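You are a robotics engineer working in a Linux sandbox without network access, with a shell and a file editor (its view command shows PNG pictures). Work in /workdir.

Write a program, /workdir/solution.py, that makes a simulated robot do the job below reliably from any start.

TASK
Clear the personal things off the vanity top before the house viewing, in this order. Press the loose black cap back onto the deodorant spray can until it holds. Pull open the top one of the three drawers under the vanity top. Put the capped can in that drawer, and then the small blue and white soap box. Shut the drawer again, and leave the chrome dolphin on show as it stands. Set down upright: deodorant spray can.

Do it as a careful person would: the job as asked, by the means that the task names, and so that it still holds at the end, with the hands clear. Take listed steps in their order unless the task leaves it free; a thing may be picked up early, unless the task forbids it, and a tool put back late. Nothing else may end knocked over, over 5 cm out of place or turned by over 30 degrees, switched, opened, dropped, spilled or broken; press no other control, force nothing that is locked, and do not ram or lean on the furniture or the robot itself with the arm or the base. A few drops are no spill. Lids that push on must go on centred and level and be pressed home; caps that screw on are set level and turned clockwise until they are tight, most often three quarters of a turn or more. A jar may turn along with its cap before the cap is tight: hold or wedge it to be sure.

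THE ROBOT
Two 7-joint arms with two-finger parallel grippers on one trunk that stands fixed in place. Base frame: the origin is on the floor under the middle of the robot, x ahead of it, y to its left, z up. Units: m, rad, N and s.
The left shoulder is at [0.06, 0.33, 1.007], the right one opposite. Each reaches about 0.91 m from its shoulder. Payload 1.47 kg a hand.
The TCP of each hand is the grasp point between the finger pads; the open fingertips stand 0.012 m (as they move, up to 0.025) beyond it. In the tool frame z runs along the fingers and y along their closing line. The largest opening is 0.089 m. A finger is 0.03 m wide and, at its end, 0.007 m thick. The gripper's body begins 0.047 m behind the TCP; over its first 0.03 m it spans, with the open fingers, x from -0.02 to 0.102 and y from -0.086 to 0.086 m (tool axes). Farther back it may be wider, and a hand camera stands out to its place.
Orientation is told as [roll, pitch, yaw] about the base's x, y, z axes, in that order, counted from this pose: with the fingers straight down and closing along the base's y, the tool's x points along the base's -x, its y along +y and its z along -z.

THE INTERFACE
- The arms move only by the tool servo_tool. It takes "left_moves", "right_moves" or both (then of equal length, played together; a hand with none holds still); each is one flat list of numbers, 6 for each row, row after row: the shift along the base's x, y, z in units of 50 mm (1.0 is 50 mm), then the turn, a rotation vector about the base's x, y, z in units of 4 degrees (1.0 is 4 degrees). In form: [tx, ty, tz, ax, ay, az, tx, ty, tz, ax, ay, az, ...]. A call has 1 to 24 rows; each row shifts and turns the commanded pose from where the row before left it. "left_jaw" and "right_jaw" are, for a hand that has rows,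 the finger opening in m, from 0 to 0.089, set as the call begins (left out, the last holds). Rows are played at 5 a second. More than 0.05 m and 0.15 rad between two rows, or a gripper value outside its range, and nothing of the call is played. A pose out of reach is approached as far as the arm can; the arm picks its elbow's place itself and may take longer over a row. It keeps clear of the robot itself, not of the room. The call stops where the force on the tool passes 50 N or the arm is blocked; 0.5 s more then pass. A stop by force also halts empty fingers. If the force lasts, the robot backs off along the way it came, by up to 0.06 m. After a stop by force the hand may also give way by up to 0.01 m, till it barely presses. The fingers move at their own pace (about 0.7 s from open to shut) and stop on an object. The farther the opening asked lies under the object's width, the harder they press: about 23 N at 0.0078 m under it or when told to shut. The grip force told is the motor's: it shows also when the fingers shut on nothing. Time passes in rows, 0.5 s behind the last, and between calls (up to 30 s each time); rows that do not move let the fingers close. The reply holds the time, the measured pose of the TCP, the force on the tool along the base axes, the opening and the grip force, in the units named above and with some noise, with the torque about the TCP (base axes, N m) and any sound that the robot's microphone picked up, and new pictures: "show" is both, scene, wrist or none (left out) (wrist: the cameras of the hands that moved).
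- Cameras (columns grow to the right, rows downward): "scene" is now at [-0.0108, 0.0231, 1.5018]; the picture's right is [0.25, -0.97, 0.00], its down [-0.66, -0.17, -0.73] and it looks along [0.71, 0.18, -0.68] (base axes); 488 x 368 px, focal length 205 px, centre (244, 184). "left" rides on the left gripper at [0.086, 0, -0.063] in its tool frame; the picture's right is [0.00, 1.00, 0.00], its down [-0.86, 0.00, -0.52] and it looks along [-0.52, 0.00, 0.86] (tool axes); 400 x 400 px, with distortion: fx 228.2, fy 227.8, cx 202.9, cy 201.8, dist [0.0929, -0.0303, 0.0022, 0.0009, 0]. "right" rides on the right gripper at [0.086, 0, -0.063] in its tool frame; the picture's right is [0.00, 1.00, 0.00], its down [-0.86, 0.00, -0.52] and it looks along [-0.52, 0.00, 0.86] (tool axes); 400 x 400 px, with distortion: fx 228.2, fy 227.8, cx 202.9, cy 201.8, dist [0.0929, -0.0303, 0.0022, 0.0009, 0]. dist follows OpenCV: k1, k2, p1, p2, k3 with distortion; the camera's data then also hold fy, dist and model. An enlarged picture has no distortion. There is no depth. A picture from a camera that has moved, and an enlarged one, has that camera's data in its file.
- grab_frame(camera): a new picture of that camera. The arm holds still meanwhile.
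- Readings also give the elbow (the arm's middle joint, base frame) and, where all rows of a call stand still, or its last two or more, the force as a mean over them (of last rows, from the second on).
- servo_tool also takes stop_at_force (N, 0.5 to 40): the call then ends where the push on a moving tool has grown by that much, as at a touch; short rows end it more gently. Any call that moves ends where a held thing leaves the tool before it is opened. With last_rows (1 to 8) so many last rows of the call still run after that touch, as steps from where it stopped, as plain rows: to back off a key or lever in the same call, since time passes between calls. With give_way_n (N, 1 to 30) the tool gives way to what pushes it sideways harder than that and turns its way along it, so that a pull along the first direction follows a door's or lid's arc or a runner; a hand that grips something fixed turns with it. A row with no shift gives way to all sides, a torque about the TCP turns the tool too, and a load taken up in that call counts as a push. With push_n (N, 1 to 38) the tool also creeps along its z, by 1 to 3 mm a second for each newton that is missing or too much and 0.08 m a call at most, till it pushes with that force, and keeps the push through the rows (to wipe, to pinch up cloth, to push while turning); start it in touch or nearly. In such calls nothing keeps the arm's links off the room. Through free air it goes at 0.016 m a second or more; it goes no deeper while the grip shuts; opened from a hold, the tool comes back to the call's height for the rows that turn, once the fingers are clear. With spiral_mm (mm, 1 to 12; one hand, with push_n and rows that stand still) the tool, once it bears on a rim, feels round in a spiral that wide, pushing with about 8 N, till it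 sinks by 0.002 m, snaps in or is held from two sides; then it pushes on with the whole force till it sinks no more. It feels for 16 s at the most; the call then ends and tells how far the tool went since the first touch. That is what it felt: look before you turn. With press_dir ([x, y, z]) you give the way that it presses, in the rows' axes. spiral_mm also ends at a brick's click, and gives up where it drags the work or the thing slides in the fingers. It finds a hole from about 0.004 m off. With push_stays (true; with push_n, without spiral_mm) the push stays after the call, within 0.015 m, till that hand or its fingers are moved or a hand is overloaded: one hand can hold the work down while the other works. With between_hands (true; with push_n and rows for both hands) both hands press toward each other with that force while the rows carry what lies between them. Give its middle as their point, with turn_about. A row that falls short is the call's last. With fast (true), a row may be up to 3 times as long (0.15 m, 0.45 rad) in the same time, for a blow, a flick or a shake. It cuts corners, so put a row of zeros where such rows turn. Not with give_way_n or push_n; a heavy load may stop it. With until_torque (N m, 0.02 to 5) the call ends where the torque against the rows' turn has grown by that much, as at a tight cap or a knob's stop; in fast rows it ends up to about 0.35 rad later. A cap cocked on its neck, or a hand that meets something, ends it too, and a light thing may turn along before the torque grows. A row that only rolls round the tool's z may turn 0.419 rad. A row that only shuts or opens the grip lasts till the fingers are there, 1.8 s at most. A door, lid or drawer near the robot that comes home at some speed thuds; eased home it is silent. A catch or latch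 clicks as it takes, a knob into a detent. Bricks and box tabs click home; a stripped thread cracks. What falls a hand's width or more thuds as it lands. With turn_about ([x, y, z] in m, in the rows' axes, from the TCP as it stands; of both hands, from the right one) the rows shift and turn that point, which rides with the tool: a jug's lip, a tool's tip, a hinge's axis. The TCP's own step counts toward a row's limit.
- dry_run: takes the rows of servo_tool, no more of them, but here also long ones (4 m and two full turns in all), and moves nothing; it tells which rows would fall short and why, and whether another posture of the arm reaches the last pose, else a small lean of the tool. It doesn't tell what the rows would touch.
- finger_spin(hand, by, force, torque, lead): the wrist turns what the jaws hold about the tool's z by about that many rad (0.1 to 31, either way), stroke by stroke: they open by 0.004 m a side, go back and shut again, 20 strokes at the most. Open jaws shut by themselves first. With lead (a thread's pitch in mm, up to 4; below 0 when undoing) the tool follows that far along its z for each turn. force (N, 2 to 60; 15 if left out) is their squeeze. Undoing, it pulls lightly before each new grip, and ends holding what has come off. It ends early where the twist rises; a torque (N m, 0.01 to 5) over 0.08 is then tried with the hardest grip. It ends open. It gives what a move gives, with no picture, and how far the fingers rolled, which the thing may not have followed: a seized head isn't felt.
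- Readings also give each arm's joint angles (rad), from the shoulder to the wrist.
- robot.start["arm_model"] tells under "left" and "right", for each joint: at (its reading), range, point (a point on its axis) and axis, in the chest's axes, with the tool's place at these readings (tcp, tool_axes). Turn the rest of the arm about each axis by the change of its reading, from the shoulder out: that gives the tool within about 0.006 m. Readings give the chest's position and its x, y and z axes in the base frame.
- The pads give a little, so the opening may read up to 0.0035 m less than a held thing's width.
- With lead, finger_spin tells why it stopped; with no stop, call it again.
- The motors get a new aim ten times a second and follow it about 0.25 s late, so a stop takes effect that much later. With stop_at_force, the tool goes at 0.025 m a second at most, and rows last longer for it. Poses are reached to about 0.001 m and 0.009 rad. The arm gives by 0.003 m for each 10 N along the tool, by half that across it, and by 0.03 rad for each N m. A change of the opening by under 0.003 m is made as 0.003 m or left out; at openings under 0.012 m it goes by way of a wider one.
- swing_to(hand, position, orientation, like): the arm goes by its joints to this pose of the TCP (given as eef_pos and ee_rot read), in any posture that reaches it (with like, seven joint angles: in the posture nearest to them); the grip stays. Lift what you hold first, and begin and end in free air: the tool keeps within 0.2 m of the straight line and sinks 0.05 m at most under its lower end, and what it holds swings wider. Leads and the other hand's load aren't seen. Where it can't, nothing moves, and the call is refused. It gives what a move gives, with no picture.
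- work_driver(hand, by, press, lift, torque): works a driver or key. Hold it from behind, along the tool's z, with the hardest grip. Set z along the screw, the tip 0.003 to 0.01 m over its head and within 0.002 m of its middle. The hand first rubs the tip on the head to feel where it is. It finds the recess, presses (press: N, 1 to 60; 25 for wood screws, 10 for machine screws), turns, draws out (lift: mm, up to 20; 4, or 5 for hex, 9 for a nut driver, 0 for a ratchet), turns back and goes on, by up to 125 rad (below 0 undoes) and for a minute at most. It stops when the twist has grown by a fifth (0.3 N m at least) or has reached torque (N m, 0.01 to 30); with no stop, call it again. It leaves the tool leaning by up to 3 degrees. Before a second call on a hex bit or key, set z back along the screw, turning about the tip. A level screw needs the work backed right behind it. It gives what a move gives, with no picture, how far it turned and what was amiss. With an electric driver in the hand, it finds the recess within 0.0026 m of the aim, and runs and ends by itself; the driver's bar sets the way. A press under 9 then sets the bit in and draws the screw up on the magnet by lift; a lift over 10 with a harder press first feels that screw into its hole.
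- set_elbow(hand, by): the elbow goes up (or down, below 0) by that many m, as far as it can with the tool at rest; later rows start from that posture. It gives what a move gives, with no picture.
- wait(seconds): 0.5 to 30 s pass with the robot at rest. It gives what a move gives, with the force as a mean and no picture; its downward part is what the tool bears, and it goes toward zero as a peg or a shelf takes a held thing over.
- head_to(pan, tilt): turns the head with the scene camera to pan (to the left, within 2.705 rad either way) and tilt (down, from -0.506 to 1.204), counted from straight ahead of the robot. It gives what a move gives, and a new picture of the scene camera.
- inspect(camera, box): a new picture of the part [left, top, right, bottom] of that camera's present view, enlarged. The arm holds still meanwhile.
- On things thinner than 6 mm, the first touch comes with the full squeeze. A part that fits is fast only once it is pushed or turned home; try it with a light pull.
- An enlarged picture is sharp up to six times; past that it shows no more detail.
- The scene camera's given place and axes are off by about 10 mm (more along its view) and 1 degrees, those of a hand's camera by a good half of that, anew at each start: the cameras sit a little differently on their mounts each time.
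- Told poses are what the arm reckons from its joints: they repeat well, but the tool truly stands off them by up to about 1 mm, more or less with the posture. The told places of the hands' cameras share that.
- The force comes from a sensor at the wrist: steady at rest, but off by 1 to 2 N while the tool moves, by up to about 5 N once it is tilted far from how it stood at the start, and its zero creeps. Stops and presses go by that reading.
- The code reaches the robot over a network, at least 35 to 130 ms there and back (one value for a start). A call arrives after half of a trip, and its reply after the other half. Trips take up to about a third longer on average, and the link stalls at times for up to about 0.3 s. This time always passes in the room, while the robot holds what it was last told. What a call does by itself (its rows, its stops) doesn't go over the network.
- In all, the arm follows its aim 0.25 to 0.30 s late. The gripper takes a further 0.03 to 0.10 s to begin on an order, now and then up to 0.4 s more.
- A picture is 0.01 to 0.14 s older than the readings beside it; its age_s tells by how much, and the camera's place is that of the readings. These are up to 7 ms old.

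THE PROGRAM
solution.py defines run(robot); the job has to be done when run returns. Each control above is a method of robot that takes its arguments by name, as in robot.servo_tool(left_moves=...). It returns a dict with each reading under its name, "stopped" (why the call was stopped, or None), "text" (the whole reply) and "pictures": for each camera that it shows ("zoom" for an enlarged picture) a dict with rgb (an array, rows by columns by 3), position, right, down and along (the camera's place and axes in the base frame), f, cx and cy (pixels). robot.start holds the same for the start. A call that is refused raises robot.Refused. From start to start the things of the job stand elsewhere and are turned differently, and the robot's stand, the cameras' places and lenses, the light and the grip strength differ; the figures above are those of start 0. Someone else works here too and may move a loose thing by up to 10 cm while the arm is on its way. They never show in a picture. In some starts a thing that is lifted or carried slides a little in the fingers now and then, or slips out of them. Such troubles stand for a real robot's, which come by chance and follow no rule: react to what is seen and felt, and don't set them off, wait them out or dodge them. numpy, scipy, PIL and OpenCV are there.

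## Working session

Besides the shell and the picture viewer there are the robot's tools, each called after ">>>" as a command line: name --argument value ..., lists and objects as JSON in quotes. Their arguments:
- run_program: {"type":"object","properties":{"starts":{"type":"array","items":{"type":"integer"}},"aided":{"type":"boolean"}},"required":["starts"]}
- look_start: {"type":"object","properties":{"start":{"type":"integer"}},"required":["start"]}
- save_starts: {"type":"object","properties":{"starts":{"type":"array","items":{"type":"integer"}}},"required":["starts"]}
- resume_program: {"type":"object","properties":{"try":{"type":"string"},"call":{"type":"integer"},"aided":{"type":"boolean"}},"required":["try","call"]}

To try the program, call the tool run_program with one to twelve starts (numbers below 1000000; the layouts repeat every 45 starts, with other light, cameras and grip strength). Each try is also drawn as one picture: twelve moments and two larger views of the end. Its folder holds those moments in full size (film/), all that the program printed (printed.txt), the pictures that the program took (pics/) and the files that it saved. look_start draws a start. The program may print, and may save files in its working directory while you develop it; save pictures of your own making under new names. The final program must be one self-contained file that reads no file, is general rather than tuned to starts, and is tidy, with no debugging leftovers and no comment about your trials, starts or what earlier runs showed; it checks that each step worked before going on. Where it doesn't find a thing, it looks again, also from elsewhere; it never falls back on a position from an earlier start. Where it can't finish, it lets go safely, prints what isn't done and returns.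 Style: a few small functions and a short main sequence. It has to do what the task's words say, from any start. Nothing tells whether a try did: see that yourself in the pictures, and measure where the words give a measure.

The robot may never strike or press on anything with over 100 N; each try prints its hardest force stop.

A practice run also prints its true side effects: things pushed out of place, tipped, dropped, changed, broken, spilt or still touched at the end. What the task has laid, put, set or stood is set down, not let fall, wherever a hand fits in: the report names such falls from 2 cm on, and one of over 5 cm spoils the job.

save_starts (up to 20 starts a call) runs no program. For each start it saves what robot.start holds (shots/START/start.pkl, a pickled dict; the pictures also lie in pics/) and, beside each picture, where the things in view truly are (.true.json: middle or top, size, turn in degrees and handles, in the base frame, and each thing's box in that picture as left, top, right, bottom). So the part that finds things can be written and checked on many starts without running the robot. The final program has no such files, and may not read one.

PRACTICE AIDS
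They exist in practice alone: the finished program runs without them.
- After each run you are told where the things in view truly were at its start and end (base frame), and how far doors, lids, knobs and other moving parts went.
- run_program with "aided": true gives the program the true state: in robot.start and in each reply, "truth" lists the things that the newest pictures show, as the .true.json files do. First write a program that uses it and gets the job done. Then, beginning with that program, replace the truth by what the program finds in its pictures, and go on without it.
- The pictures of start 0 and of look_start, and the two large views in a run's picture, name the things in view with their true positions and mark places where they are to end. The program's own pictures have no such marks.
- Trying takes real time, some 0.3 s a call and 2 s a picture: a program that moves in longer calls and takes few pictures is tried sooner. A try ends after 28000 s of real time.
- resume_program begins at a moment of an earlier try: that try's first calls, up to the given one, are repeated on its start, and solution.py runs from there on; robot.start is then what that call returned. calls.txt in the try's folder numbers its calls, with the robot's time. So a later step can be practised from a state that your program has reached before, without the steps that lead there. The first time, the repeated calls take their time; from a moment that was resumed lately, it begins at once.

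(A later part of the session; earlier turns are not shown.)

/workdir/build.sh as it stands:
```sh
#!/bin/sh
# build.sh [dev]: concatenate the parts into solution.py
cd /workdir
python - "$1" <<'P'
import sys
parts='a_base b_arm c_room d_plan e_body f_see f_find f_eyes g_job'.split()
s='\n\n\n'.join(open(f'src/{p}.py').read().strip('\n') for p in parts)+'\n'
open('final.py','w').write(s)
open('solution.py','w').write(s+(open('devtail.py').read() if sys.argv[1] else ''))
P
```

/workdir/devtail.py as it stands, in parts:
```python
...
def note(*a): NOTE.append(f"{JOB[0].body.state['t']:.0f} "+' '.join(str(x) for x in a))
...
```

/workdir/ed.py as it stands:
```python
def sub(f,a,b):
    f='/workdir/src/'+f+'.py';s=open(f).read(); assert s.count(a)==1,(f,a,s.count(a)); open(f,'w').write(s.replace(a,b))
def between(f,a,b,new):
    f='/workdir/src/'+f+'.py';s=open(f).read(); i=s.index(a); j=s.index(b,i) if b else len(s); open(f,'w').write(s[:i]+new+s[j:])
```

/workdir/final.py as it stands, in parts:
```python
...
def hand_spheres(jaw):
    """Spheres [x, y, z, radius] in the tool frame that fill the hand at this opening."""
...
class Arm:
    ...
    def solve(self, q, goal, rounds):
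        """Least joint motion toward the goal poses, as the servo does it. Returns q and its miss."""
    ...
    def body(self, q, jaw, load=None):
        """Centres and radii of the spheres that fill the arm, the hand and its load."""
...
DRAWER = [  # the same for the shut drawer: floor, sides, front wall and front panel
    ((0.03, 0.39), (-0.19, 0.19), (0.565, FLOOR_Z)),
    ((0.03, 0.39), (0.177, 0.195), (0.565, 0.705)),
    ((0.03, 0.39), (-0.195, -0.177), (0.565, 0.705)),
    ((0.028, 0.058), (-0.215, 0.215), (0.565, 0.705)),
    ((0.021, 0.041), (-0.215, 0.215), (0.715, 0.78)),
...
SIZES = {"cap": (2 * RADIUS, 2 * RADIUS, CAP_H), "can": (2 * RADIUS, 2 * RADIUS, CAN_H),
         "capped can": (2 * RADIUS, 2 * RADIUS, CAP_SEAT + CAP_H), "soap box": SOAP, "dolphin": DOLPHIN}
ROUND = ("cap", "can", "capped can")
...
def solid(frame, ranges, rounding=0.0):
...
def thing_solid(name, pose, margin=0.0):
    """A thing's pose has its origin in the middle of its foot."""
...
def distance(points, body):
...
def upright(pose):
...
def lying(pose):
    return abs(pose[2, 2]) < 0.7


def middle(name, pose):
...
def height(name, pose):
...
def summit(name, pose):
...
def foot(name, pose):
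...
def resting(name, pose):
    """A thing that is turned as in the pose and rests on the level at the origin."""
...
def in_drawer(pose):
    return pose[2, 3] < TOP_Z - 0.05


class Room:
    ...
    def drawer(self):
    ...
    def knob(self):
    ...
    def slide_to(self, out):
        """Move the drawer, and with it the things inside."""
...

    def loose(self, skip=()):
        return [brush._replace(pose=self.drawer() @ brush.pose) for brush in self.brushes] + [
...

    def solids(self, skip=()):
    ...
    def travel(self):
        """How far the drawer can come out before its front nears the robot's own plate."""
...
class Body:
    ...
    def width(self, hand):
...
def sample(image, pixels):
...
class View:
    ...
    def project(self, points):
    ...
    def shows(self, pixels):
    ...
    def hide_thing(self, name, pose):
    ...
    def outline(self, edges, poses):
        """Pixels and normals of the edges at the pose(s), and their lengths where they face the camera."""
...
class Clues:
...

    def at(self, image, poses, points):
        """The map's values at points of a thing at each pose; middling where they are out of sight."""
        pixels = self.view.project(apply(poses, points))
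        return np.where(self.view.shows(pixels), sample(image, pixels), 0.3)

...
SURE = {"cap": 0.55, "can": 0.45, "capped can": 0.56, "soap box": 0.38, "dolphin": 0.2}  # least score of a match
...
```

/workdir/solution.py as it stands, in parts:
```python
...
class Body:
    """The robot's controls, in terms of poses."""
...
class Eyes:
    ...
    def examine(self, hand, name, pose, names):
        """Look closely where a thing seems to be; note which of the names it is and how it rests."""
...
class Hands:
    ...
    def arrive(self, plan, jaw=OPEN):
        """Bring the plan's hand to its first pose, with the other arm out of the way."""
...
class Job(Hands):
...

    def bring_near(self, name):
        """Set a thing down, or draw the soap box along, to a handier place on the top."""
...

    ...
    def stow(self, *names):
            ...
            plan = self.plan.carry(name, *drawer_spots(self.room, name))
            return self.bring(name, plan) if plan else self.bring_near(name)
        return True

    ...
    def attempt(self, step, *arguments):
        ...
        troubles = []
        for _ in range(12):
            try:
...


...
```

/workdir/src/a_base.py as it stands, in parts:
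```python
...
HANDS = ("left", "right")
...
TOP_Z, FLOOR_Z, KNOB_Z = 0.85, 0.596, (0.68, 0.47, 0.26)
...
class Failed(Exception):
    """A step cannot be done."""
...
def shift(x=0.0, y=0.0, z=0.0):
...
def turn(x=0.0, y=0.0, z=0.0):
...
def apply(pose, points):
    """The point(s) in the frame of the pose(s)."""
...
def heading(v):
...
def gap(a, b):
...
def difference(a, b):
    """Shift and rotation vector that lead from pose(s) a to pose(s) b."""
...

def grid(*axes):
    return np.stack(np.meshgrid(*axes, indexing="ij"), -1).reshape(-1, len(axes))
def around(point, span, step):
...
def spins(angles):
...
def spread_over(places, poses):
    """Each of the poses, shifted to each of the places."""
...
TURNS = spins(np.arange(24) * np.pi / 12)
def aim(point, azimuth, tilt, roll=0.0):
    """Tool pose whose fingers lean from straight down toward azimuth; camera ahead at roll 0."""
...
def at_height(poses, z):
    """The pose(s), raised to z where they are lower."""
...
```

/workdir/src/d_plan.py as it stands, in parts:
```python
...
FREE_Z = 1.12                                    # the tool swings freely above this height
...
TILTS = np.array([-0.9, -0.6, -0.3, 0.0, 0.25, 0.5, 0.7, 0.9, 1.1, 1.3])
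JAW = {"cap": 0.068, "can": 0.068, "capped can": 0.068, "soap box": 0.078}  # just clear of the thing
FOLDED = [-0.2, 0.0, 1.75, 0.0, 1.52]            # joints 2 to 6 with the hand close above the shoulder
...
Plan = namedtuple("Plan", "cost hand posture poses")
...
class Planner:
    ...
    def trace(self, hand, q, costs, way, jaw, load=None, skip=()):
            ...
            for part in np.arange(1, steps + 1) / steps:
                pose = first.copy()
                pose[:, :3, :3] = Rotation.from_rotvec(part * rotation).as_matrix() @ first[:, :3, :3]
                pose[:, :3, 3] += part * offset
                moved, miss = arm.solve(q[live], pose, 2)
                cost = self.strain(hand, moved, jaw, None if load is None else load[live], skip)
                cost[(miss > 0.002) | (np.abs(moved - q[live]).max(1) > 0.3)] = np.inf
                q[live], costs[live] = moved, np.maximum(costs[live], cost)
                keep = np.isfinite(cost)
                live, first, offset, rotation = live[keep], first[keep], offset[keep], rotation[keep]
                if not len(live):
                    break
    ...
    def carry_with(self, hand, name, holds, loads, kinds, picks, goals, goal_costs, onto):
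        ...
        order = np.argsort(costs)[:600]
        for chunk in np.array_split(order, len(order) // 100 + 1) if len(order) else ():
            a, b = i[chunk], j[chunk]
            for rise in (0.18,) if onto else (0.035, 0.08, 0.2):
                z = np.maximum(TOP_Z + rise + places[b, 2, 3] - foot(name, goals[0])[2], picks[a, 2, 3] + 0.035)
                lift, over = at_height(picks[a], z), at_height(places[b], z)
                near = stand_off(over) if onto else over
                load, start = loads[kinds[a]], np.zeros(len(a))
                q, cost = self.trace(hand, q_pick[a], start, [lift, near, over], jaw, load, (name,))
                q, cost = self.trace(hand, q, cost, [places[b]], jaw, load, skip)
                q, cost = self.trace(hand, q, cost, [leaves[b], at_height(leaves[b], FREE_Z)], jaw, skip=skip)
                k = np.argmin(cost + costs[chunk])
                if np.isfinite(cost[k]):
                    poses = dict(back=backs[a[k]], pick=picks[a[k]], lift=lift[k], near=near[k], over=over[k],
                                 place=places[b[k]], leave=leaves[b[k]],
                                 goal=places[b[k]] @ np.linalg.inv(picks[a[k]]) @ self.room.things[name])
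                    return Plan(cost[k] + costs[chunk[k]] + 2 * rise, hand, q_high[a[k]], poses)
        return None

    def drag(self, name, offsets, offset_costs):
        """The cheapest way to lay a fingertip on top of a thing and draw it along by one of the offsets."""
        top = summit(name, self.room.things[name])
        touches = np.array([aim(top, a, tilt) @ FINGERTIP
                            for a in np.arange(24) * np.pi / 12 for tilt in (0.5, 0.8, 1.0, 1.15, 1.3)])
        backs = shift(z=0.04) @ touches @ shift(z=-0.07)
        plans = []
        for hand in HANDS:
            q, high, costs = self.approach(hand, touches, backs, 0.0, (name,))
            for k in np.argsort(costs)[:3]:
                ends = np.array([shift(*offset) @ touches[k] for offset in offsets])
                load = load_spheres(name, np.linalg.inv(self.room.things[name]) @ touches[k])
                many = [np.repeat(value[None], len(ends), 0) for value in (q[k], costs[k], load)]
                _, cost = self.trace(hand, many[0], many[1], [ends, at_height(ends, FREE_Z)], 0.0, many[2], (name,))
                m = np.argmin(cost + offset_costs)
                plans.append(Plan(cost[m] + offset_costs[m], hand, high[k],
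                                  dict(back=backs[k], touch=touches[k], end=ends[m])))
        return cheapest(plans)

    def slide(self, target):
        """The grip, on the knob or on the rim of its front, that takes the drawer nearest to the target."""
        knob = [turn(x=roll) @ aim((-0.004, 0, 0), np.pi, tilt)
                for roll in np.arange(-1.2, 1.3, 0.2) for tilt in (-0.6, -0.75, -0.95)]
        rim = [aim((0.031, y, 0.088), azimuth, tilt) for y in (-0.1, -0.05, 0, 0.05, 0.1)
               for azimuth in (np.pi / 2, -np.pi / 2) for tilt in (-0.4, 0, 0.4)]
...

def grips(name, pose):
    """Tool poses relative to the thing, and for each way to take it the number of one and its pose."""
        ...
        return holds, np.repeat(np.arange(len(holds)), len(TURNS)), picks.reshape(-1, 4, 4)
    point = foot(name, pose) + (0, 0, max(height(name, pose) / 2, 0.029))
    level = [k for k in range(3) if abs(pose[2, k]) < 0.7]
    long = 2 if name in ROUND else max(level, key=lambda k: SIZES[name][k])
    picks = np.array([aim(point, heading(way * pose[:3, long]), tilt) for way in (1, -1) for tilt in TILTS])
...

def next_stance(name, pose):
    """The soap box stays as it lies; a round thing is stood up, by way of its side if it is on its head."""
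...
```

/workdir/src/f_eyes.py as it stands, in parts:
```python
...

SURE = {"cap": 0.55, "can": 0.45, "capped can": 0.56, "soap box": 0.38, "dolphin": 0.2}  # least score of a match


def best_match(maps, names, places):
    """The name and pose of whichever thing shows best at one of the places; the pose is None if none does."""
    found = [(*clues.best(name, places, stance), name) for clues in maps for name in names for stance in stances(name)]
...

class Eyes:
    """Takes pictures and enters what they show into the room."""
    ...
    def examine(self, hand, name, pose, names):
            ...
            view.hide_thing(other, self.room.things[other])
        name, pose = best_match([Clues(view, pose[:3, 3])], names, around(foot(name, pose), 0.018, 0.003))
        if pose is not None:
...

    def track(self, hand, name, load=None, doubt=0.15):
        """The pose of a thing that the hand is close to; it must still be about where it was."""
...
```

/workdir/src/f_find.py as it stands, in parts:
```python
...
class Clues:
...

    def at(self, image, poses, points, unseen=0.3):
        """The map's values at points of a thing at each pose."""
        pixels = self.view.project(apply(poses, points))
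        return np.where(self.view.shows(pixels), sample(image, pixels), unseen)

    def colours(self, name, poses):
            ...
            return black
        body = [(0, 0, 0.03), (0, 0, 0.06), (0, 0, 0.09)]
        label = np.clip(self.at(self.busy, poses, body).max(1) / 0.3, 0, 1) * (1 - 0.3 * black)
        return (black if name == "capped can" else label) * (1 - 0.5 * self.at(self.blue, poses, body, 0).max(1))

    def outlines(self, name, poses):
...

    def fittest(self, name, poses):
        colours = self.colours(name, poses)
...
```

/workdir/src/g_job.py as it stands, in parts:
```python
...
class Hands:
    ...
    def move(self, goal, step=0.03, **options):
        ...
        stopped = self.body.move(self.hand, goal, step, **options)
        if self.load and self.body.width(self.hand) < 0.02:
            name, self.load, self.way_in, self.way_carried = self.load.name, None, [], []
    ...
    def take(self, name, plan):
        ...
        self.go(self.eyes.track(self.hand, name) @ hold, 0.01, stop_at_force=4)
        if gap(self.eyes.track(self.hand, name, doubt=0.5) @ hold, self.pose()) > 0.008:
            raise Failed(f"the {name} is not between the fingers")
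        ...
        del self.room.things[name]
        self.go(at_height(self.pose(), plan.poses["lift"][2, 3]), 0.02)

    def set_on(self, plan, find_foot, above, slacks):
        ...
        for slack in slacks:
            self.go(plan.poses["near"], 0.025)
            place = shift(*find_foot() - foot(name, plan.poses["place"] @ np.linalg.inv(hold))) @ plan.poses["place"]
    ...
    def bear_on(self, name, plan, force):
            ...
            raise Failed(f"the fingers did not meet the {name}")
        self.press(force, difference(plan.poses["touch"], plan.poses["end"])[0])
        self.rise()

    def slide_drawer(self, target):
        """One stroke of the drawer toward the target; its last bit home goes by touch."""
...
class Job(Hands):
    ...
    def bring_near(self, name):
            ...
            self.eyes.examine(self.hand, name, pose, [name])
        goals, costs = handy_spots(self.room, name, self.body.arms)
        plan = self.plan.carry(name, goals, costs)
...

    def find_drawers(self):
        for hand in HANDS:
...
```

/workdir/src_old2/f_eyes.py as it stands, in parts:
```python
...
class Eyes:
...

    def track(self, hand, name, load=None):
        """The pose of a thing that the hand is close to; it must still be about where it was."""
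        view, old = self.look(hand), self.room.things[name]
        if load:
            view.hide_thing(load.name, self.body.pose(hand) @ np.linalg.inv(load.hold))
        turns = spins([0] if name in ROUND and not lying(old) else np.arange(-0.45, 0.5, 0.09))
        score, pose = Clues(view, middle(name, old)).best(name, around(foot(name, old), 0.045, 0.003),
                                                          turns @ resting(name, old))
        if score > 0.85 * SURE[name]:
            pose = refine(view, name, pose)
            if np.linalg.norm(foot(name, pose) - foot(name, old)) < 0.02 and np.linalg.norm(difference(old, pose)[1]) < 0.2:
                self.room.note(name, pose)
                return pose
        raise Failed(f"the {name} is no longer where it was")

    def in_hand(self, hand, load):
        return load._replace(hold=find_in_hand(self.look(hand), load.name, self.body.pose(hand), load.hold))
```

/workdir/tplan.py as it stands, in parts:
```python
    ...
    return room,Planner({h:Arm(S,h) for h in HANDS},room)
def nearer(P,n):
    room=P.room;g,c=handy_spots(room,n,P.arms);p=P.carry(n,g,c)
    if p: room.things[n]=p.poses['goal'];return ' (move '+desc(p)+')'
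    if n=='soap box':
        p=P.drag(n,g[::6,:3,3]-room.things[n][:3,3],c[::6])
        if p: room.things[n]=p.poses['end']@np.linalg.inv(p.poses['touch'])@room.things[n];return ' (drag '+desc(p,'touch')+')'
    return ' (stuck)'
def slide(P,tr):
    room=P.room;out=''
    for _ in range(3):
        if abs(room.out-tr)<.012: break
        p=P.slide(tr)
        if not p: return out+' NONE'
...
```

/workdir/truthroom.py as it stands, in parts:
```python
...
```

```bash
cd /workdir && python - <<'P'
from ed import *
sub('f_find','''        body = [(0, 0, 0.03), (0, 0, 0.06), (0, 0, 0.09)]
        label = np.clip(self.at(self.busy, poses, body).max(1) / 0.3, 0, 1) * (1 - 0.3 * black)
        return (black if name == "capped can" else label) * (1 - 0.5 * self.at(self.blue, poses, body, 0).max(1))
''','''        label = np.clip(self.at(self.busy, poses, grid([0], [0], (0.03, 0.06, 0.09))).max(1) / 0.3, 0, 1)
        return black if name == "capped can" else label * (1 - 0.3 * black)
''')
sub('f_find','''    def at(self, image, poses, points, unseen=0.3):
        """The map's values at points of a thing at each pose."""''','''    def at(self, image, poses, points):
        """The map's values at points of a thing at each pose; middling where they are out of sight."""''')
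sub('f_find','sample(image, pixels), unseen)','sample(image, pixels), 0.3)')
sub('f_find','''    def fittest(''','''    def in_sight(self, name, pose):
        """The best score that a thing could get at the pose, for all that the picture shows of it."""
        poses, edges = face_camera(self.view, name, pose[None])
        pixels, _, lengths = self.view.outline(edges, poses[0])
        marks = apply(pose, [(0, 0, SIZES[name][2] / 2), (0, 0, SIZES[name][2] - 0.008)])
        share = self.view.shows(pixels) @ lengths / lengths.sum()
        return min(share / 0.7, 1) * self.view.shows(self.view.project(marks)).all()

    def fittest(''')
sub('f_eyes','"can": 0.45,','"can": 0.56,')
between('f_eyes','def best_match','class Eyes','''def best_match(maps, names, places, strictness):
    """The name and pose of whichever thing shows best at one of the places; the pose is None if none does."""
    found = [(*clues.best(name, places, stance), name)
             for clues in maps for name in names for stance in stances(name)]
    score, pose, name = max(found, key=lambda match: match[0])
    return name, pose if score > strictness * SURE[name] else None


''')
sub('f_eyes','around(foot(name, pose), 0.018, 0.003))','around(foot(name, pose), 0.018, 0.003), 1)')
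sub('f_eyes','best_match(maps, names, places)\n','best_match(maps, names, places, 0.75)\n')
between('f_eyes','    def track(',None,'''    def track(self, hand, name, load=None):
        """The pose of a thing that the hand is close to; where it can be seen, it must be about where it was."""
        view, old = self.look(hand), self.room.things[name]
        if load:
            view.hide_thing(load.name, self.body.pose(hand) @ np.linalg.inv(load.hold))
        clues = Clues(view, middle(name, old))
        if clues.in_sight(name, old) < 0.6:
            return old
        turns = spins([0] if name in ROUND and not lying(old) else np.arange(-0.45, 0.5, 0.09))
        score, pose = clues.best(name, around(foot(name, old), 0.045, 0.003), turns @ resting(name, old))
        if score > 0.75 * SURE[name] * clues.in_sight(name, old):
            pose = refine(view, name, pose)
            slip = np.linalg.norm(foot(name, pose) - foot(name, old))
            if slip < 0.02 and np.linalg.norm(difference(old, pose)[1]) < 0.2:
                self.room.note(name, pose)
                return pose
        raise Failed(f"the {name} is no longer where it was")
''')
sub('g_job',', doubt=0.5)',')')
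sub('a_base','def grid(','''def blend(first, last, part):
    """The poses that lie this part of the way from the first ones to the last ones."""
    offset, rotation = difference(first, last)
    poses = first.copy()
    poses[:, :3, :3] = Rotation.from_rotvec(part * rotation).as_matrix() @ first[:, :3, :3]
    poses[:, :3, 3] += part * offset
    return poses


def grid(''')
sub('d_plan','''                pose = first.copy()
                pose[:, :3, :3] = Rotation.from_rotvec(part * rotation).as_matrix() @ first[:, :3, :3]
                pose[:, :3, 3] += part * offset
                moved, miss = arm.solve(q[live], pose, 2)
''','''                moved, miss = arm.solve(q[live], blend(first, goal[live], part), 2)
''')
sub('d_plan','''                keep = np.isfinite(cost)
                live, first, offset, rotation = live[keep], first[keep], offset[keep], rotation[keep]
''','''                live, first = live[np.isfinite(cost)], first[np.isfinite(cost)]
''')
sub('d_plan','"cap": 0.068, "can": 0.068, "capped can": 0.068,','"cap": 0.064, "can": 0.062, "capped can": 0.062,')
between('d_plan','        for chunk in np.array_split(order','    def drag(','''        for chunk in np.array_split(order, len(order) // 100 + 1) if len(order) else ():
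            a, b = i[chunk], j[chunk]
            up, load = shift(z=0.035) @ picks[a], loads[kinds[a]]
            for level in self.levels(name, goals[0], onto):
                over = shift(z=max(level - foot(name, goals[0])[2], 0.035)) @ places[b]
                way = self.way_out(name, goals[0], up, over[:, 2, 3]) + [stand_off(over) if onto else over]
                q, cost = self.trace(hand, q_pick[a], np.zeros(len(a)), [up], jaw, skip=(name,))
                q, cost = self.trace(hand, q, cost, way + [over], jaw, load, (name,))
                q, cost = self.trace(hand, q, cost, [places[b]], jaw, load, skip)
                q, cost = self.trace(hand, q, cost, [leaves[b], at_height(leaves[b], FREE_Z)], jaw, skip=skip)
                k = np.argmin(cost + costs[chunk])
                if np.isfinite(cost[k]):
                    poses = dict(back=backs[a[k]], pick=picks[a[k]], way=np.array(way)[:, k], over=over[k],
                                 place=places[b[k]], leave=leaves[b[k]],
                                 goal=places[b[k]] @ np.linalg.inv(holds[kinds[a[k]]]))
                    return Plan(cost[k] + costs[chunk[k]] + 2 * (level - TOP_Z), hand, q_high[a[k]], poses)
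        return None

    def levels(self, name, goal, onto):
        """Heights at which to carry a thing's foot, lowest first."""
        inside = [FLOOR_Z + 0.05] if in_drawer(goal) and in_drawer(self.room.things[name]) else []
        return [TOP_Z + 0.18] if onto else inside + [TOP_Z + 0.035, TOP_Z + 0.08, TOP_Z + 0.2]

    def way_out(self, name, goal, up, z):
        """Tool poses that raise a thing to z, clear of the overhang and never over the bare floor."""
        room, pose = self.room, self.room.things[name]
        x, y, _ = apply(np.linalg.inv(room.vanity), middle(name, pose))
        if in_drawer(pose):
            aside = (0.029 - room.out / 2 - x, np.clip(y, -0.09, 0.09) - y)
        else:
            aside = np.multiply((min(0.07 - x, 0), np.clip(y, -0.13, 0.13) - y), in_drawer(goal) and abs(y) > 0.2)
        aside = shift(*room.vanity[:3, :2] @ aside)
        return [aside @ up if in_drawer(pose) else at_height(up, z), aside @ at_height(up, z)]

''')
between('d_plan','def grips(','    point = foot(name, pose) + (0, 0, max','''def round_holds(name, pose):
    """Tool poses relative to a round thing: near its top if it stands, anywhere along it if it lies."""
    if lying(pose):
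        heights = SIZES[name][2] / 2 + np.array([0] if name == "cap" else [-0.05, 0, 0.03, 0.055])
        holds = np.array([aim((0, 0, z), 0, way * tilt) @ shift(z=-0.012)
                          for z in heights for way in (1, -1) for tilt in np.arange(0.6, 2.5, 0.15)])
        palm = hand_spheres(JAW[name])[hand_spheres(JAW[name])[:, 2] < -0.05]
        spare = distance(apply(holds, palm[:, :3]), thing_solid(name, np.eye(4))) - palm[:, 3]
        return holds[spare.min(1) > 0.004]
    point = summit(name, pose) - (0, 0, {"cap": 0.01, "capped can": 0.03, "can": 0.047}[name])
    return np.linalg.inv(pose) @ np.array([aim(point, heading(pose[:3, 0]), tilt) for tilt in TILTS])


def grips(name, pose):
    """Tool poses relative to the thing, and for each way to take it the number of one and its pose."""
    if name in ROUND:
        holds = round_holds(name, pose)
        picks = (pose @ TURNS)[None] @ holds[:, None]
        return holds, np.repeat(np.arange(len(holds)), len(TURNS)), picks.reshape(-1, 4, 4)
''')
sub('d_plan','long = 2 if name in ROUND else max(level,','long = max(level,')
sub('g_job','''        self.go(at_height(self.pose(), plan.poses["lift"][2, 3]), 0.02)
''','''        for pose in (shift(z=0.035) @ self.pose(), *plan.poses["way"][:-1]):
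            if gap(pose, self.pose()) > 0.01:
                self.go(pose, 0.02)
''')
sub('g_job','plan.poses["near"]','plan.poses["way"][-1]')
sub('g_job','''        if self.load and self.body.width(self.hand) < 0.02:''','''        if self.load and (self.body.width(self.hand) < 0.02 or "left the tool" in (stopped or "")):''')
P
cat > tly.py <<'P'
from tplan import *
# true-ish brushes (drawer frame): segments with radius
def brush(x,y): return [solid(np.eye(4),((x-.087,x-.03),(y-.008,y+.008),(FLOOR_Z,FLOOR_Z+.025))),solid(np.eye(4),((x-.03,x+.03),(y-.012,y+.012),(FLOOR_Z,FLOOR_Z+.025))),solid(np.eye(4),((x+.03,x+.087),(y-.02,y+.02),(FLOOR_Z,FLOOR_Z+.025)))]
def sample_pose(rng,room,n='capped can'):
    obs=[solid(room.drawer(),r) for r in DRAWER[1:4]]+[solid(room.drawer(),((.385,.4),(-.2,.2),(.5,.7)))]+room.loose((n,))
    def gapof(p): return min(distance(apply(p,grid([0],[0],np.linspace(.02,.146,12))),b).min() for b in obs)-.023
    while 1:
        a=rng.uniform(0,6.283);f=np.array([rng.uniform(.1,.25),rng.uniform(-.14,.1)])
        c=f+rng.uniform(.03,.11)*np.array([np.cos(a),np.sin(a)])
        p=room.drawer()@shift(*c,FLOOR_Z)@turn(z=a)@resting(n,turn(y=np.pi/2))
        if abs(c[1])>.16 or c[0]<.07 or gapof(p)<0: continue
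        if rng.random()<.7:
            d=rng.choice([-1,1])*p[:3,1]*.002
            while gapof(shift(*d)@p)>0: p=shift(*d)@p
        return p
if __name__=='__main__':
  for s in map(int,sys.argv[1:]):
    rng=np.random.default_rng(s);room,P=mk(s);n='capped can'
    del room.things['cap'],room.things['can'];room.slide_to(room.travel());room.brushes=brush(.204,-.042)+brush(.293,-.126)
    for k in range(12):
        room.things[n]=p=sample_pose(rng,room);V=np.linalg.inv(room.drawer())@p;t=time.time()
        holds,kinds,picks=grips(n,p);ng=[np.isfinite(P.approach(h,picks,picks@shift(z=-LOOK_BACK),JAW[n],(n,))[2]).sum() for h in HANDS]
        a=P.carry(n,*drawer_spots(room,n));b=None if a else P.carry(n,*handy_spots(room,n,P.arms))
        print(s,k,middle(n,V)[:2].round(3),round(np.degrees(heading(V[:3,2]))),'grips',*ng,'direct',desc(a),a and desc(a,'place'),'| top',desc(b),b and desc(b,'place'),f'{time.time()-t:.0f}s',flush=True)
P
export OMP_NUM_THREADS=1 OPENBLAS_NUM_THREADS=1; python tly.py 3 0 > p0.txt & python tly.py 5 8 > p1.txt; wait; cat p0.txt p1.txt
```

```text
3 0 [0.24  0.026] 31 grips 10 13 direct NONE None | top NONE None 2s
3 1 [0.225 0.055] 77 grips 37 29 direct r c8.3 t+0.1 r c8.3 t-1.5 | top NONE None 4s
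3 2 [0.158 0.107] 133 grips 24 34 direct NONE None | top l c4.2 t+0.2 l c4.2 t-1.4 5s
3 3 [0.196 0.103] 52 grips 49 30 direct NONE None | top l c4.4 t+0.2 l c4.4 t-1.4 5s
3 4 [0.236 0.001] 0 grips 2 1 direct NONE None | top NONE None 1s
3 5 [0.121 0.048] 127 grips 35 29 direct NONE None | top l c4.8 t+0.2 l c4.8 t-1.4 6s
3 6 [0.147 0.153] 180 grips 0 0 direct NONE None | top NONE None 0s
3 7 [0.207 0.15 ] -2 grips 0 0 direct NONE None | top NONE None 0s
3 8 [0.247 0.024] 1 grips 12 12 direct NONE None | top NONE None 1s
3 9 [0.359 0.081] 87 grips 0 0 direct NONE None | top NONE None 0s
3 10 [0.297 0.126] 25 grips 5 6 direct NONE None | top NONE None 1s
3 11 [0.194 0.146] 7 grips 0 0 direct NONE None | top NONE None 0s
0 0 [0.211 0.048] -164 grips 32 20 direct l c3.4 t+0.5 l c3.4 t-1.1 | top NONE None 4s
0 1 [0.282 0.046] 45 grips 5 1 direct NONE None | top NONE None 1s
0 2 [0.299 0.105] -7 grips 1 2 direct NONE None | top NONE None 1s
0 3 [0.18  0.147] 175 grips 0 0 direct NONE None | top NONE None 0s
0 4 [0.199 0.148] 176 grips 0 0 direct NONE None | top NONE None 0s
0 5 [0.181 0.126] 26 grips 7 5 direct NONE None | top l c6.2 t+0.1 l c6.2 t+1.7 2s
0 6 [0.189 0.056] -69 grips 49 39 direct l c3.1 t-0.4 l c3.1 t+1.2 | top NONE None 8s
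0 7 [0.3   0.019] 14 grips 0 2 direct NONE None | top NONE None 1s
0 8 [0.233 0.045] 55 grips 29 18 direct NONE None | top l c5.6 t+0.1 l c5.6 t+1.7 5s
0 9 [0.189 0.149] -3 grips 0 0 direct NONE None | top NONE None 0s
0 10 [0.281 0.076] -15 grips 3 7 direct NONE None | top NONE None 1s
0 11 [0.227 0.062] 61 grips 45 25 direct l c7.5 t-0.4 l c7.5 t+1.2 | top NONE None 3s
5 0 [0.299 0.022] 18 grips 1 1 direct NONE None | top NONE None 1s
5 1 [0.129 0.015] -131 grips 46 22 direct l c6.8 t+0.4 l c6.8 t-1.2 | top NONE None 4s
5 2 [0.242 0.126] 26 grips 13 9 direct NONE None | top NONE None 2s
5 3 [0.183 0.067] 89 grips 68 60 direct r c7.1 t+0.1 r c7.1 t-1.5 | top NONE None 6s
5 4 [0.208 0.016] 24 grips 17 18 direct NONE None | top l c5.2 t+0.1 l c5.2 t-1.5 4s
5 5 [0.188 0.145] 7 grips 0 0 direct NONE None | top NONE None 0s
5 6 [0.182 0.112] 139 grips 10 22 direct r c8.1 t-0.4 r c8.1 t+1.2 | top NONE None 3s
5 7 [0.214 0.127] 24 grips 8 7 direct NONE None | top l c4.3 t+0.1 l c4.3 t+1.7 2s
5 8 [0.206 0.064] -41 grips 16 40 direct NONE None | top r c3.5 t+0.2 r c3.5 t+1.8 7s
5 9 [0.242 0.122] 30 grips 15 8 direct NONE None | top NONE None 2s
5 10 [ 0.181 -0.081] -4 grips 0 0 direct NONE None | top NONE None 0s
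5 11 [0.174 0.041] -126 grips 77 44 direct l c2.8 t+0.5 l c2.8 t-1.1 | top NONE None 11s
8 0 [0.186 0.087] 92 grips 30 44 direct r c5.9 t-0.2 r c5.9 t+1.4 | top NONE None 3s
8 1 [0.155 0.057] 99 grips 22 55 direct r c8.6 t+0.4 r c8.6 t-1.2 | top NONE None 5s
8 2 [0.205 0.144] 172 grips 0 0 direct NONE None | top NONE None 0s
8 3 [0.277 0.148] 5 grips 0 0 direct NONE None | top NONE None 0s
8 4 [0.134 0.085] 34 grips 29 19 direct r c7.2 t-0.1 r c7.2 t+1.5 | top NONE None 3s
8 5 [0.163 0.005] -162 grips 15 12 direct r c9.6 t-0.4 r c9.6 t+1.2 | top NONE None 2s
8 6 [0.233 0.087] 29 grips 25 15 direct NONE None | top NONE None 3s
8 7 [0.305 0.052] 52 grips 3 1 direct NONE None | top NONE None 1s
8 8 [ 0.161 -0.001] 1 grips 4 2 direct NONE None | top l c5.0 t+0.1 l c5.0 t+1.7 2s
8 9 [0.156 0.047] 169 grips 28 25 direct NONE None | top l c3.4 t+0.2 l c3.4 t-1.4 5s
8 10 [0.162 0.018] 161 grips 21 22 direct r c4.0 t+0.4 r c4.0 t-1.2 | top NONE None 3s
8 11 [ 0.134 -0.113] 140 grips 6 6 direct r c8.7 t+0.4 r c8.7 t-1.2 | top NONE None 1s
```

```bash
cd /workdir && python - <<'P'
from ed import *
between('d_plan','    def drag(','    def slide(','''    def drag(self, name, offsets, offset_costs):
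        """The cheapest way to lay a fingertip on top of a thing and draw it along by one of the offsets."""
        pose = self.room.things[name]
        rolls = name in ROUND and lying(pose)
        tips = [FINGERTIP] + rolls * [FINGERTIP @ turn(z=np.pi)] + rolls * [
            shift(0.007, 0, -0.025) @ turn(z=way * np.pi / 2) for way in (1, -1)]
        touches = np.array([aim(summit(name, pose), heading(way), tilt) @ tip
                            for way in TURNS[:, :3, 0] for tilt in (0.5, 0.8, 1.0, 1.15, 1.3) for tip in tips])
        backs = shift(z=0.03) @ touches @ shift(z=-0.08)
        plans = []
        for hand in HANDS:
            q, high, costs = self.approach(hand, touches, backs, 0.0, (name,))
            for k in np.argsort(costs)[:4]:
                ends = spread_over(offsets, touches[k, None])
                load = None if rolls else np.array([load_spheres(name, np.linalg.inv(pose) @ touches[k])] * len(ends))
                leaves = shift(z=0.03) @ ends @ shift(z=-0.08 * in_drawer(pose))
                stroke = self.trace(hand, q[[k] * len(ends)], costs[[k] * len(ends)], [ends], 0.0, load, (name,))
                _, cost = self.trace(hand, *stroke, [leaves, at_height(leaves, FREE_Z)], 0.0, skip=(name,))
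                m = np.argmin(cost + offset_costs)
                plans.append(Plan(cost[m] + offset_costs[m], hand, high[k],
                                  dict(back=backs[k], touch=touches[k], end=ends[m], leave=leaves[m])))
        return cheapest(plans)

''')
between('d_plan','def round_holds(','def grips(','''def round_holds(name, pose):
    """Tool poses relative to a round thing: near its top if it stands, anywhere along it if it lies."""
    if lying(pose):
        heights = SIZES[name][2] / 2 + np.array([0] if name == "cap" else [-0.05, 0, 0.03, 0.055])
        holds = np.array([aim((0, 0, z), 0, tilt, roll) @ shift(z=-0.012)
                          for z in heights for tilt in np.arange(0.6, 2.5, 0.15) for roll in (0, np.pi)])
        palm = hand_spheres(JAW[name])[hand_spheres(JAW[name])[:, 2] < -0.05]
        spare = distance(apply(holds, palm[:, :3]), thing_solid(name, np.eye(4))) - palm[:, 3]
        return holds[spare.min(1) > 0.004]
    point = summit(name, pose) - (0, 0, {"cap": 0.01, "capped can": 0.03, "can": 0.047}[name])
    holds = [aim(point, heading(pose[:3, 0]), abs(tilt), np.pi * (tilt < 0)) for tilt in TILTS]
    return np.linalg.inv(pose) @ np.array(holds)


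''')
between('d_plan','def next_stance(',None,'''def next_stances(name, pose):
    """How to set a thing down, best first: the soap box as it lies, a round thing upright or else on its side."""
    if name == "soap box":
        return [resting(name, turn(z=-heading(pose[:3, int(abs(pose[2, 0]) > 0.7)])) @ pose)]
    return [np.eye(4)] * bool(pose[2, 2] > -0.7) + [resting(name, turn(y=np.pi / 2))] * (not upright(pose))


def clearance(name, poses, others):
    """How far a thing at each of the poses stays from the other solids."""
    spheres = load_spheres(name, np.eye(4))
    gaps = [(distance(apply(poses, spheres[:, :3]), body) - spheres[:, 3]).min(1) for body in others]
    return np.min([np.ones(len(poses))] + gaps, 0)


def free_spots(name, stance, feet, others):
    """Poses at the feet, turned all ways, that stay clear of the other solids, and by how far."""
    goals = (np.array(feet)[:, None] @ TURNS @ stance).reshape(-1, 4, 4)
    spare = clearance(name, goals, others)
    return goals[spare > 0.006], spare[spare > 0.006]


def drawer_spots(room, name):
    """Poses on the free part of the drawer's floor, and costs that keep its widest gap for the soap."""
    others = room.walls() + room.loose((name,))
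    feet = [room.drawer() @ shift(x, y, FLOOR_Z) for x in np.arange(0.1, max(room.out - 0.03, 0.121), 0.02)
            for y in np.arange(-0.135, 0.14, 0.03)]
    goals, spare = free_spots(name, next_stances(name, room.things[name])[0], feet, others)
    costs = np.maximum(1 - spare / 0.03, 0) ** 2
    if name != "soap box":
        gaps, widths = free_spots("soap box", np.eye(4), feet, others)
        for widest in gaps[np.argsort(widths)[-1:]]:
            costs += 25 * np.maximum(0.2 - np.linalg.norm(goals[:, :3, 3] - widest[:3, 3], axis=1), 0)
    return goals, costs


def handy_spots(room, name, stance, arms):
    """Free poses on the front of the top, and costs that favour those near a shoulder."""
    xs = (0.11, 0.15) if lying(stance) else (0.07, 0.13)
    feet = [room.vanity @ shift(x, y, TOP_Z) for x in xs for y in np.arange(-0.36, 0.2, 0.06)]
    goals, spare = free_spots(name, stance, feet, room.loose((name,)))
    reach = np.min([np.linalg.norm(goals[:, :2, 3] - arm.shoulder[:2], axis=1) for arm in arms.values()], 0)
    far = np.linalg.norm(goals[:, :3, 3] - room.knob()[:3, 3], axis=1)
    rolls_off = np.abs(goals[:, :3, 2] @ room.vanity[:3, 1]) * (name in ROUND)
    return goals, 3 * np.maximum(1 - spare / 0.08, 0) ** 2 + 20 * np.maximum(reach - 0.55, 0) + 2 * far + 3 * rolls_off


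def strokes(room, name, arms):
    """Offsets by which to draw a thing to a handier place, and their costs; short ones for what rolls."""
    pose = room.things[name]
    if name == "soap box" or not lying(pose):
        goals, costs = handy_spots(room, name, resting(name, pose), arms)
        return (middle(name, goals[::6]) - middle(name, pose)).reshape(-1, 3), costs[::6]
    offsets = 0.04 * TURNS[:, :3, 0]
    ends = spread_over((offsets + np.outer(offsets @ pose[:3, 2], pose[:3, 2])) / 2, pose[None])
    spare = clearance(name, ends, room.walls() * in_drawer(pose) + room.loose((name,)))
    depth = middle(name, np.linalg.inv(room.vanity) @ ends)[:, 0, 0] - (-0.1 if in_drawer(pose) else 0.12)
    return offsets, 200 * np.maximum(0.03 - spare, 0) + 80 * np.abs(depth)
''')
sub('c_room','''    return pose[2, 3] < TOP_Z - 0.05''','''    return bool(pose[2, 3] < TOP_Z - 0.05)''')
sub('c_room','''    def loose(''','''    def walls(self):
        return [solid(self.drawer(), ranges) for ranges in DRAWER[1:]]

    def loose(''')
sub('c_room','''    return abs(pose[2, 2]) < 0.7''','''    return bool(abs(pose[2, 2]) < 0.7)''')
between('g_job','        goals, costs = handy_spots(','    def find_drawers','''        for stance in next_stances(name, self.room.things[name]):
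            plan = self.plan.carry(name, *handy_spots(self.room, name, stance, self.body.arms))
            if plan and (name != "soap box" or plan.cost < 4):
                return self.bring(name, plan)
        if height(name, pose) > 0.1:
            raise Failed(f"the {name} is out of reach")
        self.bear_on(name, self.plan.drag(name, *strokes(self.room, name, self.body.arms)), 7)

''')
sub('g_job','''plan.poses["end"])[0])
        self.rise()''','''plan.poses["end"])[0])
        self.move(shift(z=0.02) @ self.pose(), 0.02)
        self.move(plan.poses["leave"], 0.02)
        self.rise()''')
s=open('tplan.py').read();i=s.index('def nearer');j=s.index('def slide')
s=s[:i]+'''def nearer(P,n):
    room=P.room;pose=room.things[n]
    for st in next_stances(n,pose):
        p=P.carry(n,*handy_spots(room,n,st,P.arms))
        if p and (n!='soap box' or p.cost<4): room.things[n]=p.poses['goal'];return f" ({'lay' if lying(st) else 'move'} "+desc(p)+')'
    p=P.drag(n,*strokes(room,n,P.arms)) if height(n,pose)<.1 else None
    if p:
        o=(p.poses['end']-p.poses['touch'])[:3,3]
        if n in ROUND: o=(o+(o@pose[:3,2])*pose[:3,2])/2
        room.things[n]=shift(*o)@pose;return ' (drag '+desc(p,'touch')+f' {(o@room.vanity[:3,:2]).round(2)})'
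    return ' (stuck)'
'''+s[j:]
open('tplan.py','w').write(s)
s=open('tly.py').read();i=s.index('        holds,kinds')
s=s[:i]+'''        o=''
        for _ in range(8):
            a=P.carry(n,*drawer_spots(room,n))
            if a: o+=' OK '+desc(a)+desc(a,'place')[-5:];break
            o+=nearer(P,n)
            if 'stuck' in o: break
        print(s,k,middle(n,V)[:2].round(3),round(np.degrees(heading(V[:3,2]))),o,f'{time.time()-t:.0f}s',flush=True)
'''
open('tly.py','w').write(s)
P
export OMP_NUM_THREADS=1 OPENBLAS_NUM_THREADS=1; python tly.py 3 0 > p0.txt & python tly.py 5 8 > p1.txt; wait; cat p0.txt p1.txt
```

```text
3 0 [0.24  0.026] 31  (drag r c6.8 t-0.0 [-0.    0.02]) (drag r c3.4 t-0.0 [-0.03  0.01]) (move r c4.7 t+0.2) OK l c2.0 t+0.5t+0.5 66s
3 1 [0.225 0.055] 77  OK r c8.4 t+0.1t-1.5 5s
3 2 [0.158 0.107] 133  (move l c4.2 t+0.2) OK r c2.0 t+0.5t+0.5 18s
3 3 [0.196 0.103] 52  (move l c4.4 t+0.2) OK r c2.0 t+0.5t+0.5 18s
3 4 [0.236 0.001] 0  (drag r c6.2 t+0.0 [-0.03  0.01]) (lay r c5.2 t-0.1) OK r c10.4 t+0.1t+1.7 15s
3 5 [0.121 0.048] 127  (move l c4.8 t+0.2) OK r c2.0 t+0.5t+0.5 19s
3 6 [0.147 0.153] 180  (drag l c3.8 t-0.0 [ 0.02 -0.02]) (drag l c0.3 t-0.0 [ 0.01 -0.02]) OK r c7.7 t+0.1t-1.5 6s
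3 7 [0.207 0.15 ] -2  (drag l c3.9 t-0.0 [-0.03 -0.01]) (drag l c0.5 t-0.0 [ 0.   -0.02]) (move l c5.6 t+0.2) OK r c2.0 t+0.5t+0.5 18s
3 8 [0.247 0.024] 1  (drag r c3.1 t+0.0 [-0.03  0.01]) (lay r c4.4 t-0.1) OK r c10.4 t+0.1t+1.7 19s
3 9 [0.359 0.081] 87  (stuck) 0s
3 10 [0.297 0.126] 25  (drag r c9.7 t-0.8 [-0.03 -0.02]) (drag l c4.8 t-0.0 [-0.04 -0.01]) (lay r c3.4 t+0.2) OK r c12.8 t+0.2t+1.8 25s
3 11 [0.194 0.146] 7  (drag r c3.0 t+0.0 [-0.01 -0.02]) (drag l c0.4 t+0.5 [-0.   -0.02]) (move l c4.7 t-0.1) OK r c2.0 t+0.5t+0.5 22s
0 0 [0.211 0.048] -164  OK l c3.4 t+0.5t-1.1 4s
0 1 [0.282 0.046] 45  (drag r c9.5 t-0.8 [0.01 0.03]) (drag r c7.9 t-0.8 [-0.03 -0.  ]) (drag l c5.6 t-0.0 [-0.03 -0.  ]) (move l c6.0 t-0.1) OK l c2.0 t+0.5t+0.5 37s
0 2 [0.299 0.105] -7  (drag r c7.5 t-0.8 [-0.04  0.  ]) (drag l c3.9 t-0.8 [-0.04  0.  ]) (drag l c0.4 t-0.0 [-0.04  0.  ]) (move r c6.0 t+0.1) OK l c2.0 t+0.5t+0.5 31s
0 3 [0.18  0.147] 175  (drag l c2.9 t-0.0 [-0.01 -0.02]) (drag r c0.4 t+0.5 [ 0.   -0.02]) (move l c6.1 t+0.1) OK l c2.0 t+0.5t+0.5 16s
0 4 [0.199 0.148] 176  (drag r c3.4 t+0.0 [-0.02 -0.02]) (drag l c0.5 t-0.0 [ 0.   -0.02]) OK l c8.7 t-0.4t+1.2 5s
0 5 [0.181 0.126] 26  (move l c6.2 t+0.1) OK r c2.0 t+0.5t+0.5 12s
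0 6 [0.189 0.056] -69  OK l c3.1 t-0.4t+1.2 8s
0 7 [0.3   0.019] 14  (drag r c11.3 t-0.8 [-0.03  0.01]) (drag r c6.7 t-0.8 [-0.02  0.01]) (drag r c2.8 t+0.0 [-0.04  0.  ]) (move l c6.2 t-0.1) OK l c2.0 t+0.5t+0.5 25s
0 8 [0.233 0.045] 55  (move l c5.6 t+0.1) OK l c2.0 t+0.5t+0.5 14s
0 9 [0.189 0.149] -3  (drag l c2.9 t-0.0 [-0.01 -0.02]) (drag l c0.5 t-0.0 [ 0.   -0.02]) (move r c6.2 t-0.1) OK l c2.0 t+0.5t+0.5 16s
0 10 [0.281 0.076] -15  (drag l c5.7 t-0.0 [-0.04  0.  ]) (drag r c2.3 t-0.0 [-0.04  0.  ]) (move r c5.7 t-0.1) OK l c2.0 t+0.5t+0.5 22s
0 11 [0.227 0.062] 61  OK l c7.5 t-0.4t+1.2 3s
5 0 [0.299 0.022] 18  (drag l c11.6 t-0.0 [-0.03  0.01]) (drag l c6.6 t-0.0 [-0.01  0.02]) (drag r c3.8 t-0.0 [-0.04  0.  ]) (move l c3.9 t+0.1) OK r c2.0 t+0.5t+0.5 43s
5 1 [0.129 0.015] -131  OK l c6.8 t+0.4t-1.2 5s
5 2 [0.242 0.126] 26  (drag r c4.6 t-0.0 [-0.03 -0.02]) (move l c3.6 t+0.1) OK r c2.0 t+0.5t+0.5 26s
5 3 [0.183 0.067] 89  OK r c7.1 t+0.1t-1.5 6s
5 4 [0.208 0.016] 24  (move l c5.2 t+0.1) OK r c2.0 t+0.5t+0.5 20s
5 5 [0.188 0.145] 7  (drag l c2.3 t-0.0 [-0.01 -0.02]) (move l c6.0 t+0.1) OK r c2.0 t+0.5t+0.5 17s
5 6 [0.182 0.112] 139  OK r c8.1 t-0.4t+1.2 2s
5 7 [0.214 0.127] 24  (move l c4.4 t+0.1) OK r c2.0 t+0.5t+0.5 17s
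5 8 [0.206 0.064] -41  (move r c3.5 t+0.2) OK r c2.0 t+0.5t+0.5 22s
5 9 [0.242 0.122] 30  (drag r c4.4 t-0.0 [-0.03 -0.02]) (move l c3.6 t+0.1) OK r c2.0 t+0.5t+0.5 24s
5 10 [ 0.181 -0.081] -4  (drag l c8.7 t+0.5 [-0.03 -0.01]) (move l c4.9 t-0.2) OK r c2.0 t+0.5t+0.5 17s
5 11 [0.174 0.041] -126  OK l c2.8 t+0.5t-1.1 12s
8 0 [0.186 0.087] 92  OK r c5.9 t-0.2t+1.4 4s
8 1 [0.155 0.057] 99  OK r c8.6 t+0.4t-1.2 5s
8 2 [0.205 0.144] 172  (drag l c4.1 t-0.0 [-0.02 -0.02]) (drag r c0.4 t-0.5 [-0.01 -0.02]) (move l c3.8 t+0.2) OK l c1.9 t+0.2t+0.2 22s
8 3 [0.277 0.148] 5  (drag l c9.2 t-0.0 [-0.03 -0.02]) (drag l c3.6 t-0.0 [-0.03 -0.02]) (lay l c4.8 t+0.5) OK l c4.7 t-0.7t+0.9 15s
8 4 [0.134 0.085] 34  OK r c7.2 t-0.1t+1.5 3s
8 5 [0.163 0.005] -162  OK r c9.6 t-0.4t+1.2 2s
8 6 [0.233 0.087] 29  (lay l c4.0 t-0.1) OK l c4.7 t-0.7t+0.9 18s
8 7 [0.305 0.052] 52  (drag r c12.8 t-0.0 [0.   0.03]) (drag l c16.7 t-1.0 [ 0.01 -0.02]) (drag l c13.0 t-0.0 [-0.01  0.02]) (drag l c16.7 t-1.0 [ 0.01 -0.02]) (drag l c13.0 t-0.0 [-0.01  0.02]) (drag l c16.7 t-1.0 [ 0.01 -0.02]) (drag l c13.0 t-0.0 [-0.01  0.02]) (drag l c16.7 t-1.0 [ 0.01 -0.02]) 25s
8 8 [ 0.161 -0.001] 1  (move l c5.0 t+0.1) OK l c1.9 t+0.2t+0.2 16s
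8 9 [0.156 0.047] 169  (move l c3.4 t+0.2) OK l c1.9 t+0.2t+0.2 18s
8 10 [0.162 0.018] 161  OK r c4.0 t+0.4t-1.2 3s
8 11 [ 0.134 -0.113] 140  OK r c8.7 t+0.4t-1.2 1s
```

```bash
cd /workdir && python - <<'P'
from ed import *
between('g_job','    def bring_near(','    def find_drawers','''    def bring_near(self, name, direct=None):
        """Set a thing down at a handier place on the top, unless the direct plan is as good; or draw it along."""
        pose = self.room.things[name]
        if name == "cap" and lying(pose):
            ends = [heading(way * pose[:3, 2]) for way in (1, -1)]
            self.arrive(cheapest(self.plan.view(middle(name, pose), 0.3, end, 0.95) for end in ends))
            self.eyes.examine(self.hand, name, pose, [name])
        for stance in next_stances(name, self.room.things[name]):
            plan = self.plan.carry(name, *handy_spots(self.room, name, stance, self.body.arms))
            if direct and not (plan and plan.cost < direct.cost):
                return self.bring(name, direct)
            if plan and (name != "soap box" or plan.cost < 4):
                return self.bring(name, plan)
        if height(name, pose) > 0.1:
            raise Failed(f"the {name} is out of reach")
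        self.bear_on(name, self.plan.drag(name, *strokes(self.room, name, self.body.arms)), 7)

''')
sub('g_job','''            return self.bring(name, plan) if plan else self.bring_near(name)
''','''            if plan and (plan.cost < 5 or not lying(self.room.things[name])):
                return self.bring(name, plan)
            return self.bring_near(name, plan)
''')
sub('g_job','for _ in range(12):','for _ in range(16):')
sub('d_plan','''    if name != "soap box":
        gaps''','''    if name != "soap box" and not in_drawer(room.things.get("soap box", room.vanity @ shift(z=TOP_Z))):
        gaps''')
P
cat > drop_tail.py <<'P'

DROPS=WHAT;_play=Body.play;_rng=None;_left=[None]
def play(s,hand,rows,**o):
    global _rng
    J=JOB[0];_rng=_rng or np.random.default_rng(int(abs(s.robot.start['left_eef_pos'][0])*1e4)+SEED)
    if J.load and DROPS and J.load.name==DROPS[0] and 'push_n' not in o:
        if _left[0] is None: _left[0]=_rng.uniform(*{'cap':(.05,.4),'capped can':(.2,.5),'soap box':(.05,.5)}[DROPS[0]])
        rows=np.array(rows);cum=np.cumsum(np.linalg.norm(rows[:,:3],axis=1))
        if cum[-1]>_left[0]:
            k=int(np.argmax(cum>_left[0]));_left[0]=None;DROPS.pop(0)
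            if k: _play(s,hand,rows[:k],**o)
            _play(s,hand,np.vstack([rows[k:k+3],np.zeros((2,6))]),**{hand+'_jaw':.075});print(' dropped',J.load.name,(np.linalg.inv(J.room.vanity)@s.pose(hand))[:3,3].round(2))
            s.state['stopped']='the held thing left the tool';return s.state['stopped']
        _left[0]-=cum[-1]
    return _play(s,hand,rows,**o)
Body.play=play
P
./build.sh dev; sed "s/WHAT/['capped can','capped can','soap box']/; s/SEED/0/" drop_tail.py >> solution.py
```

```text
(no output)
```

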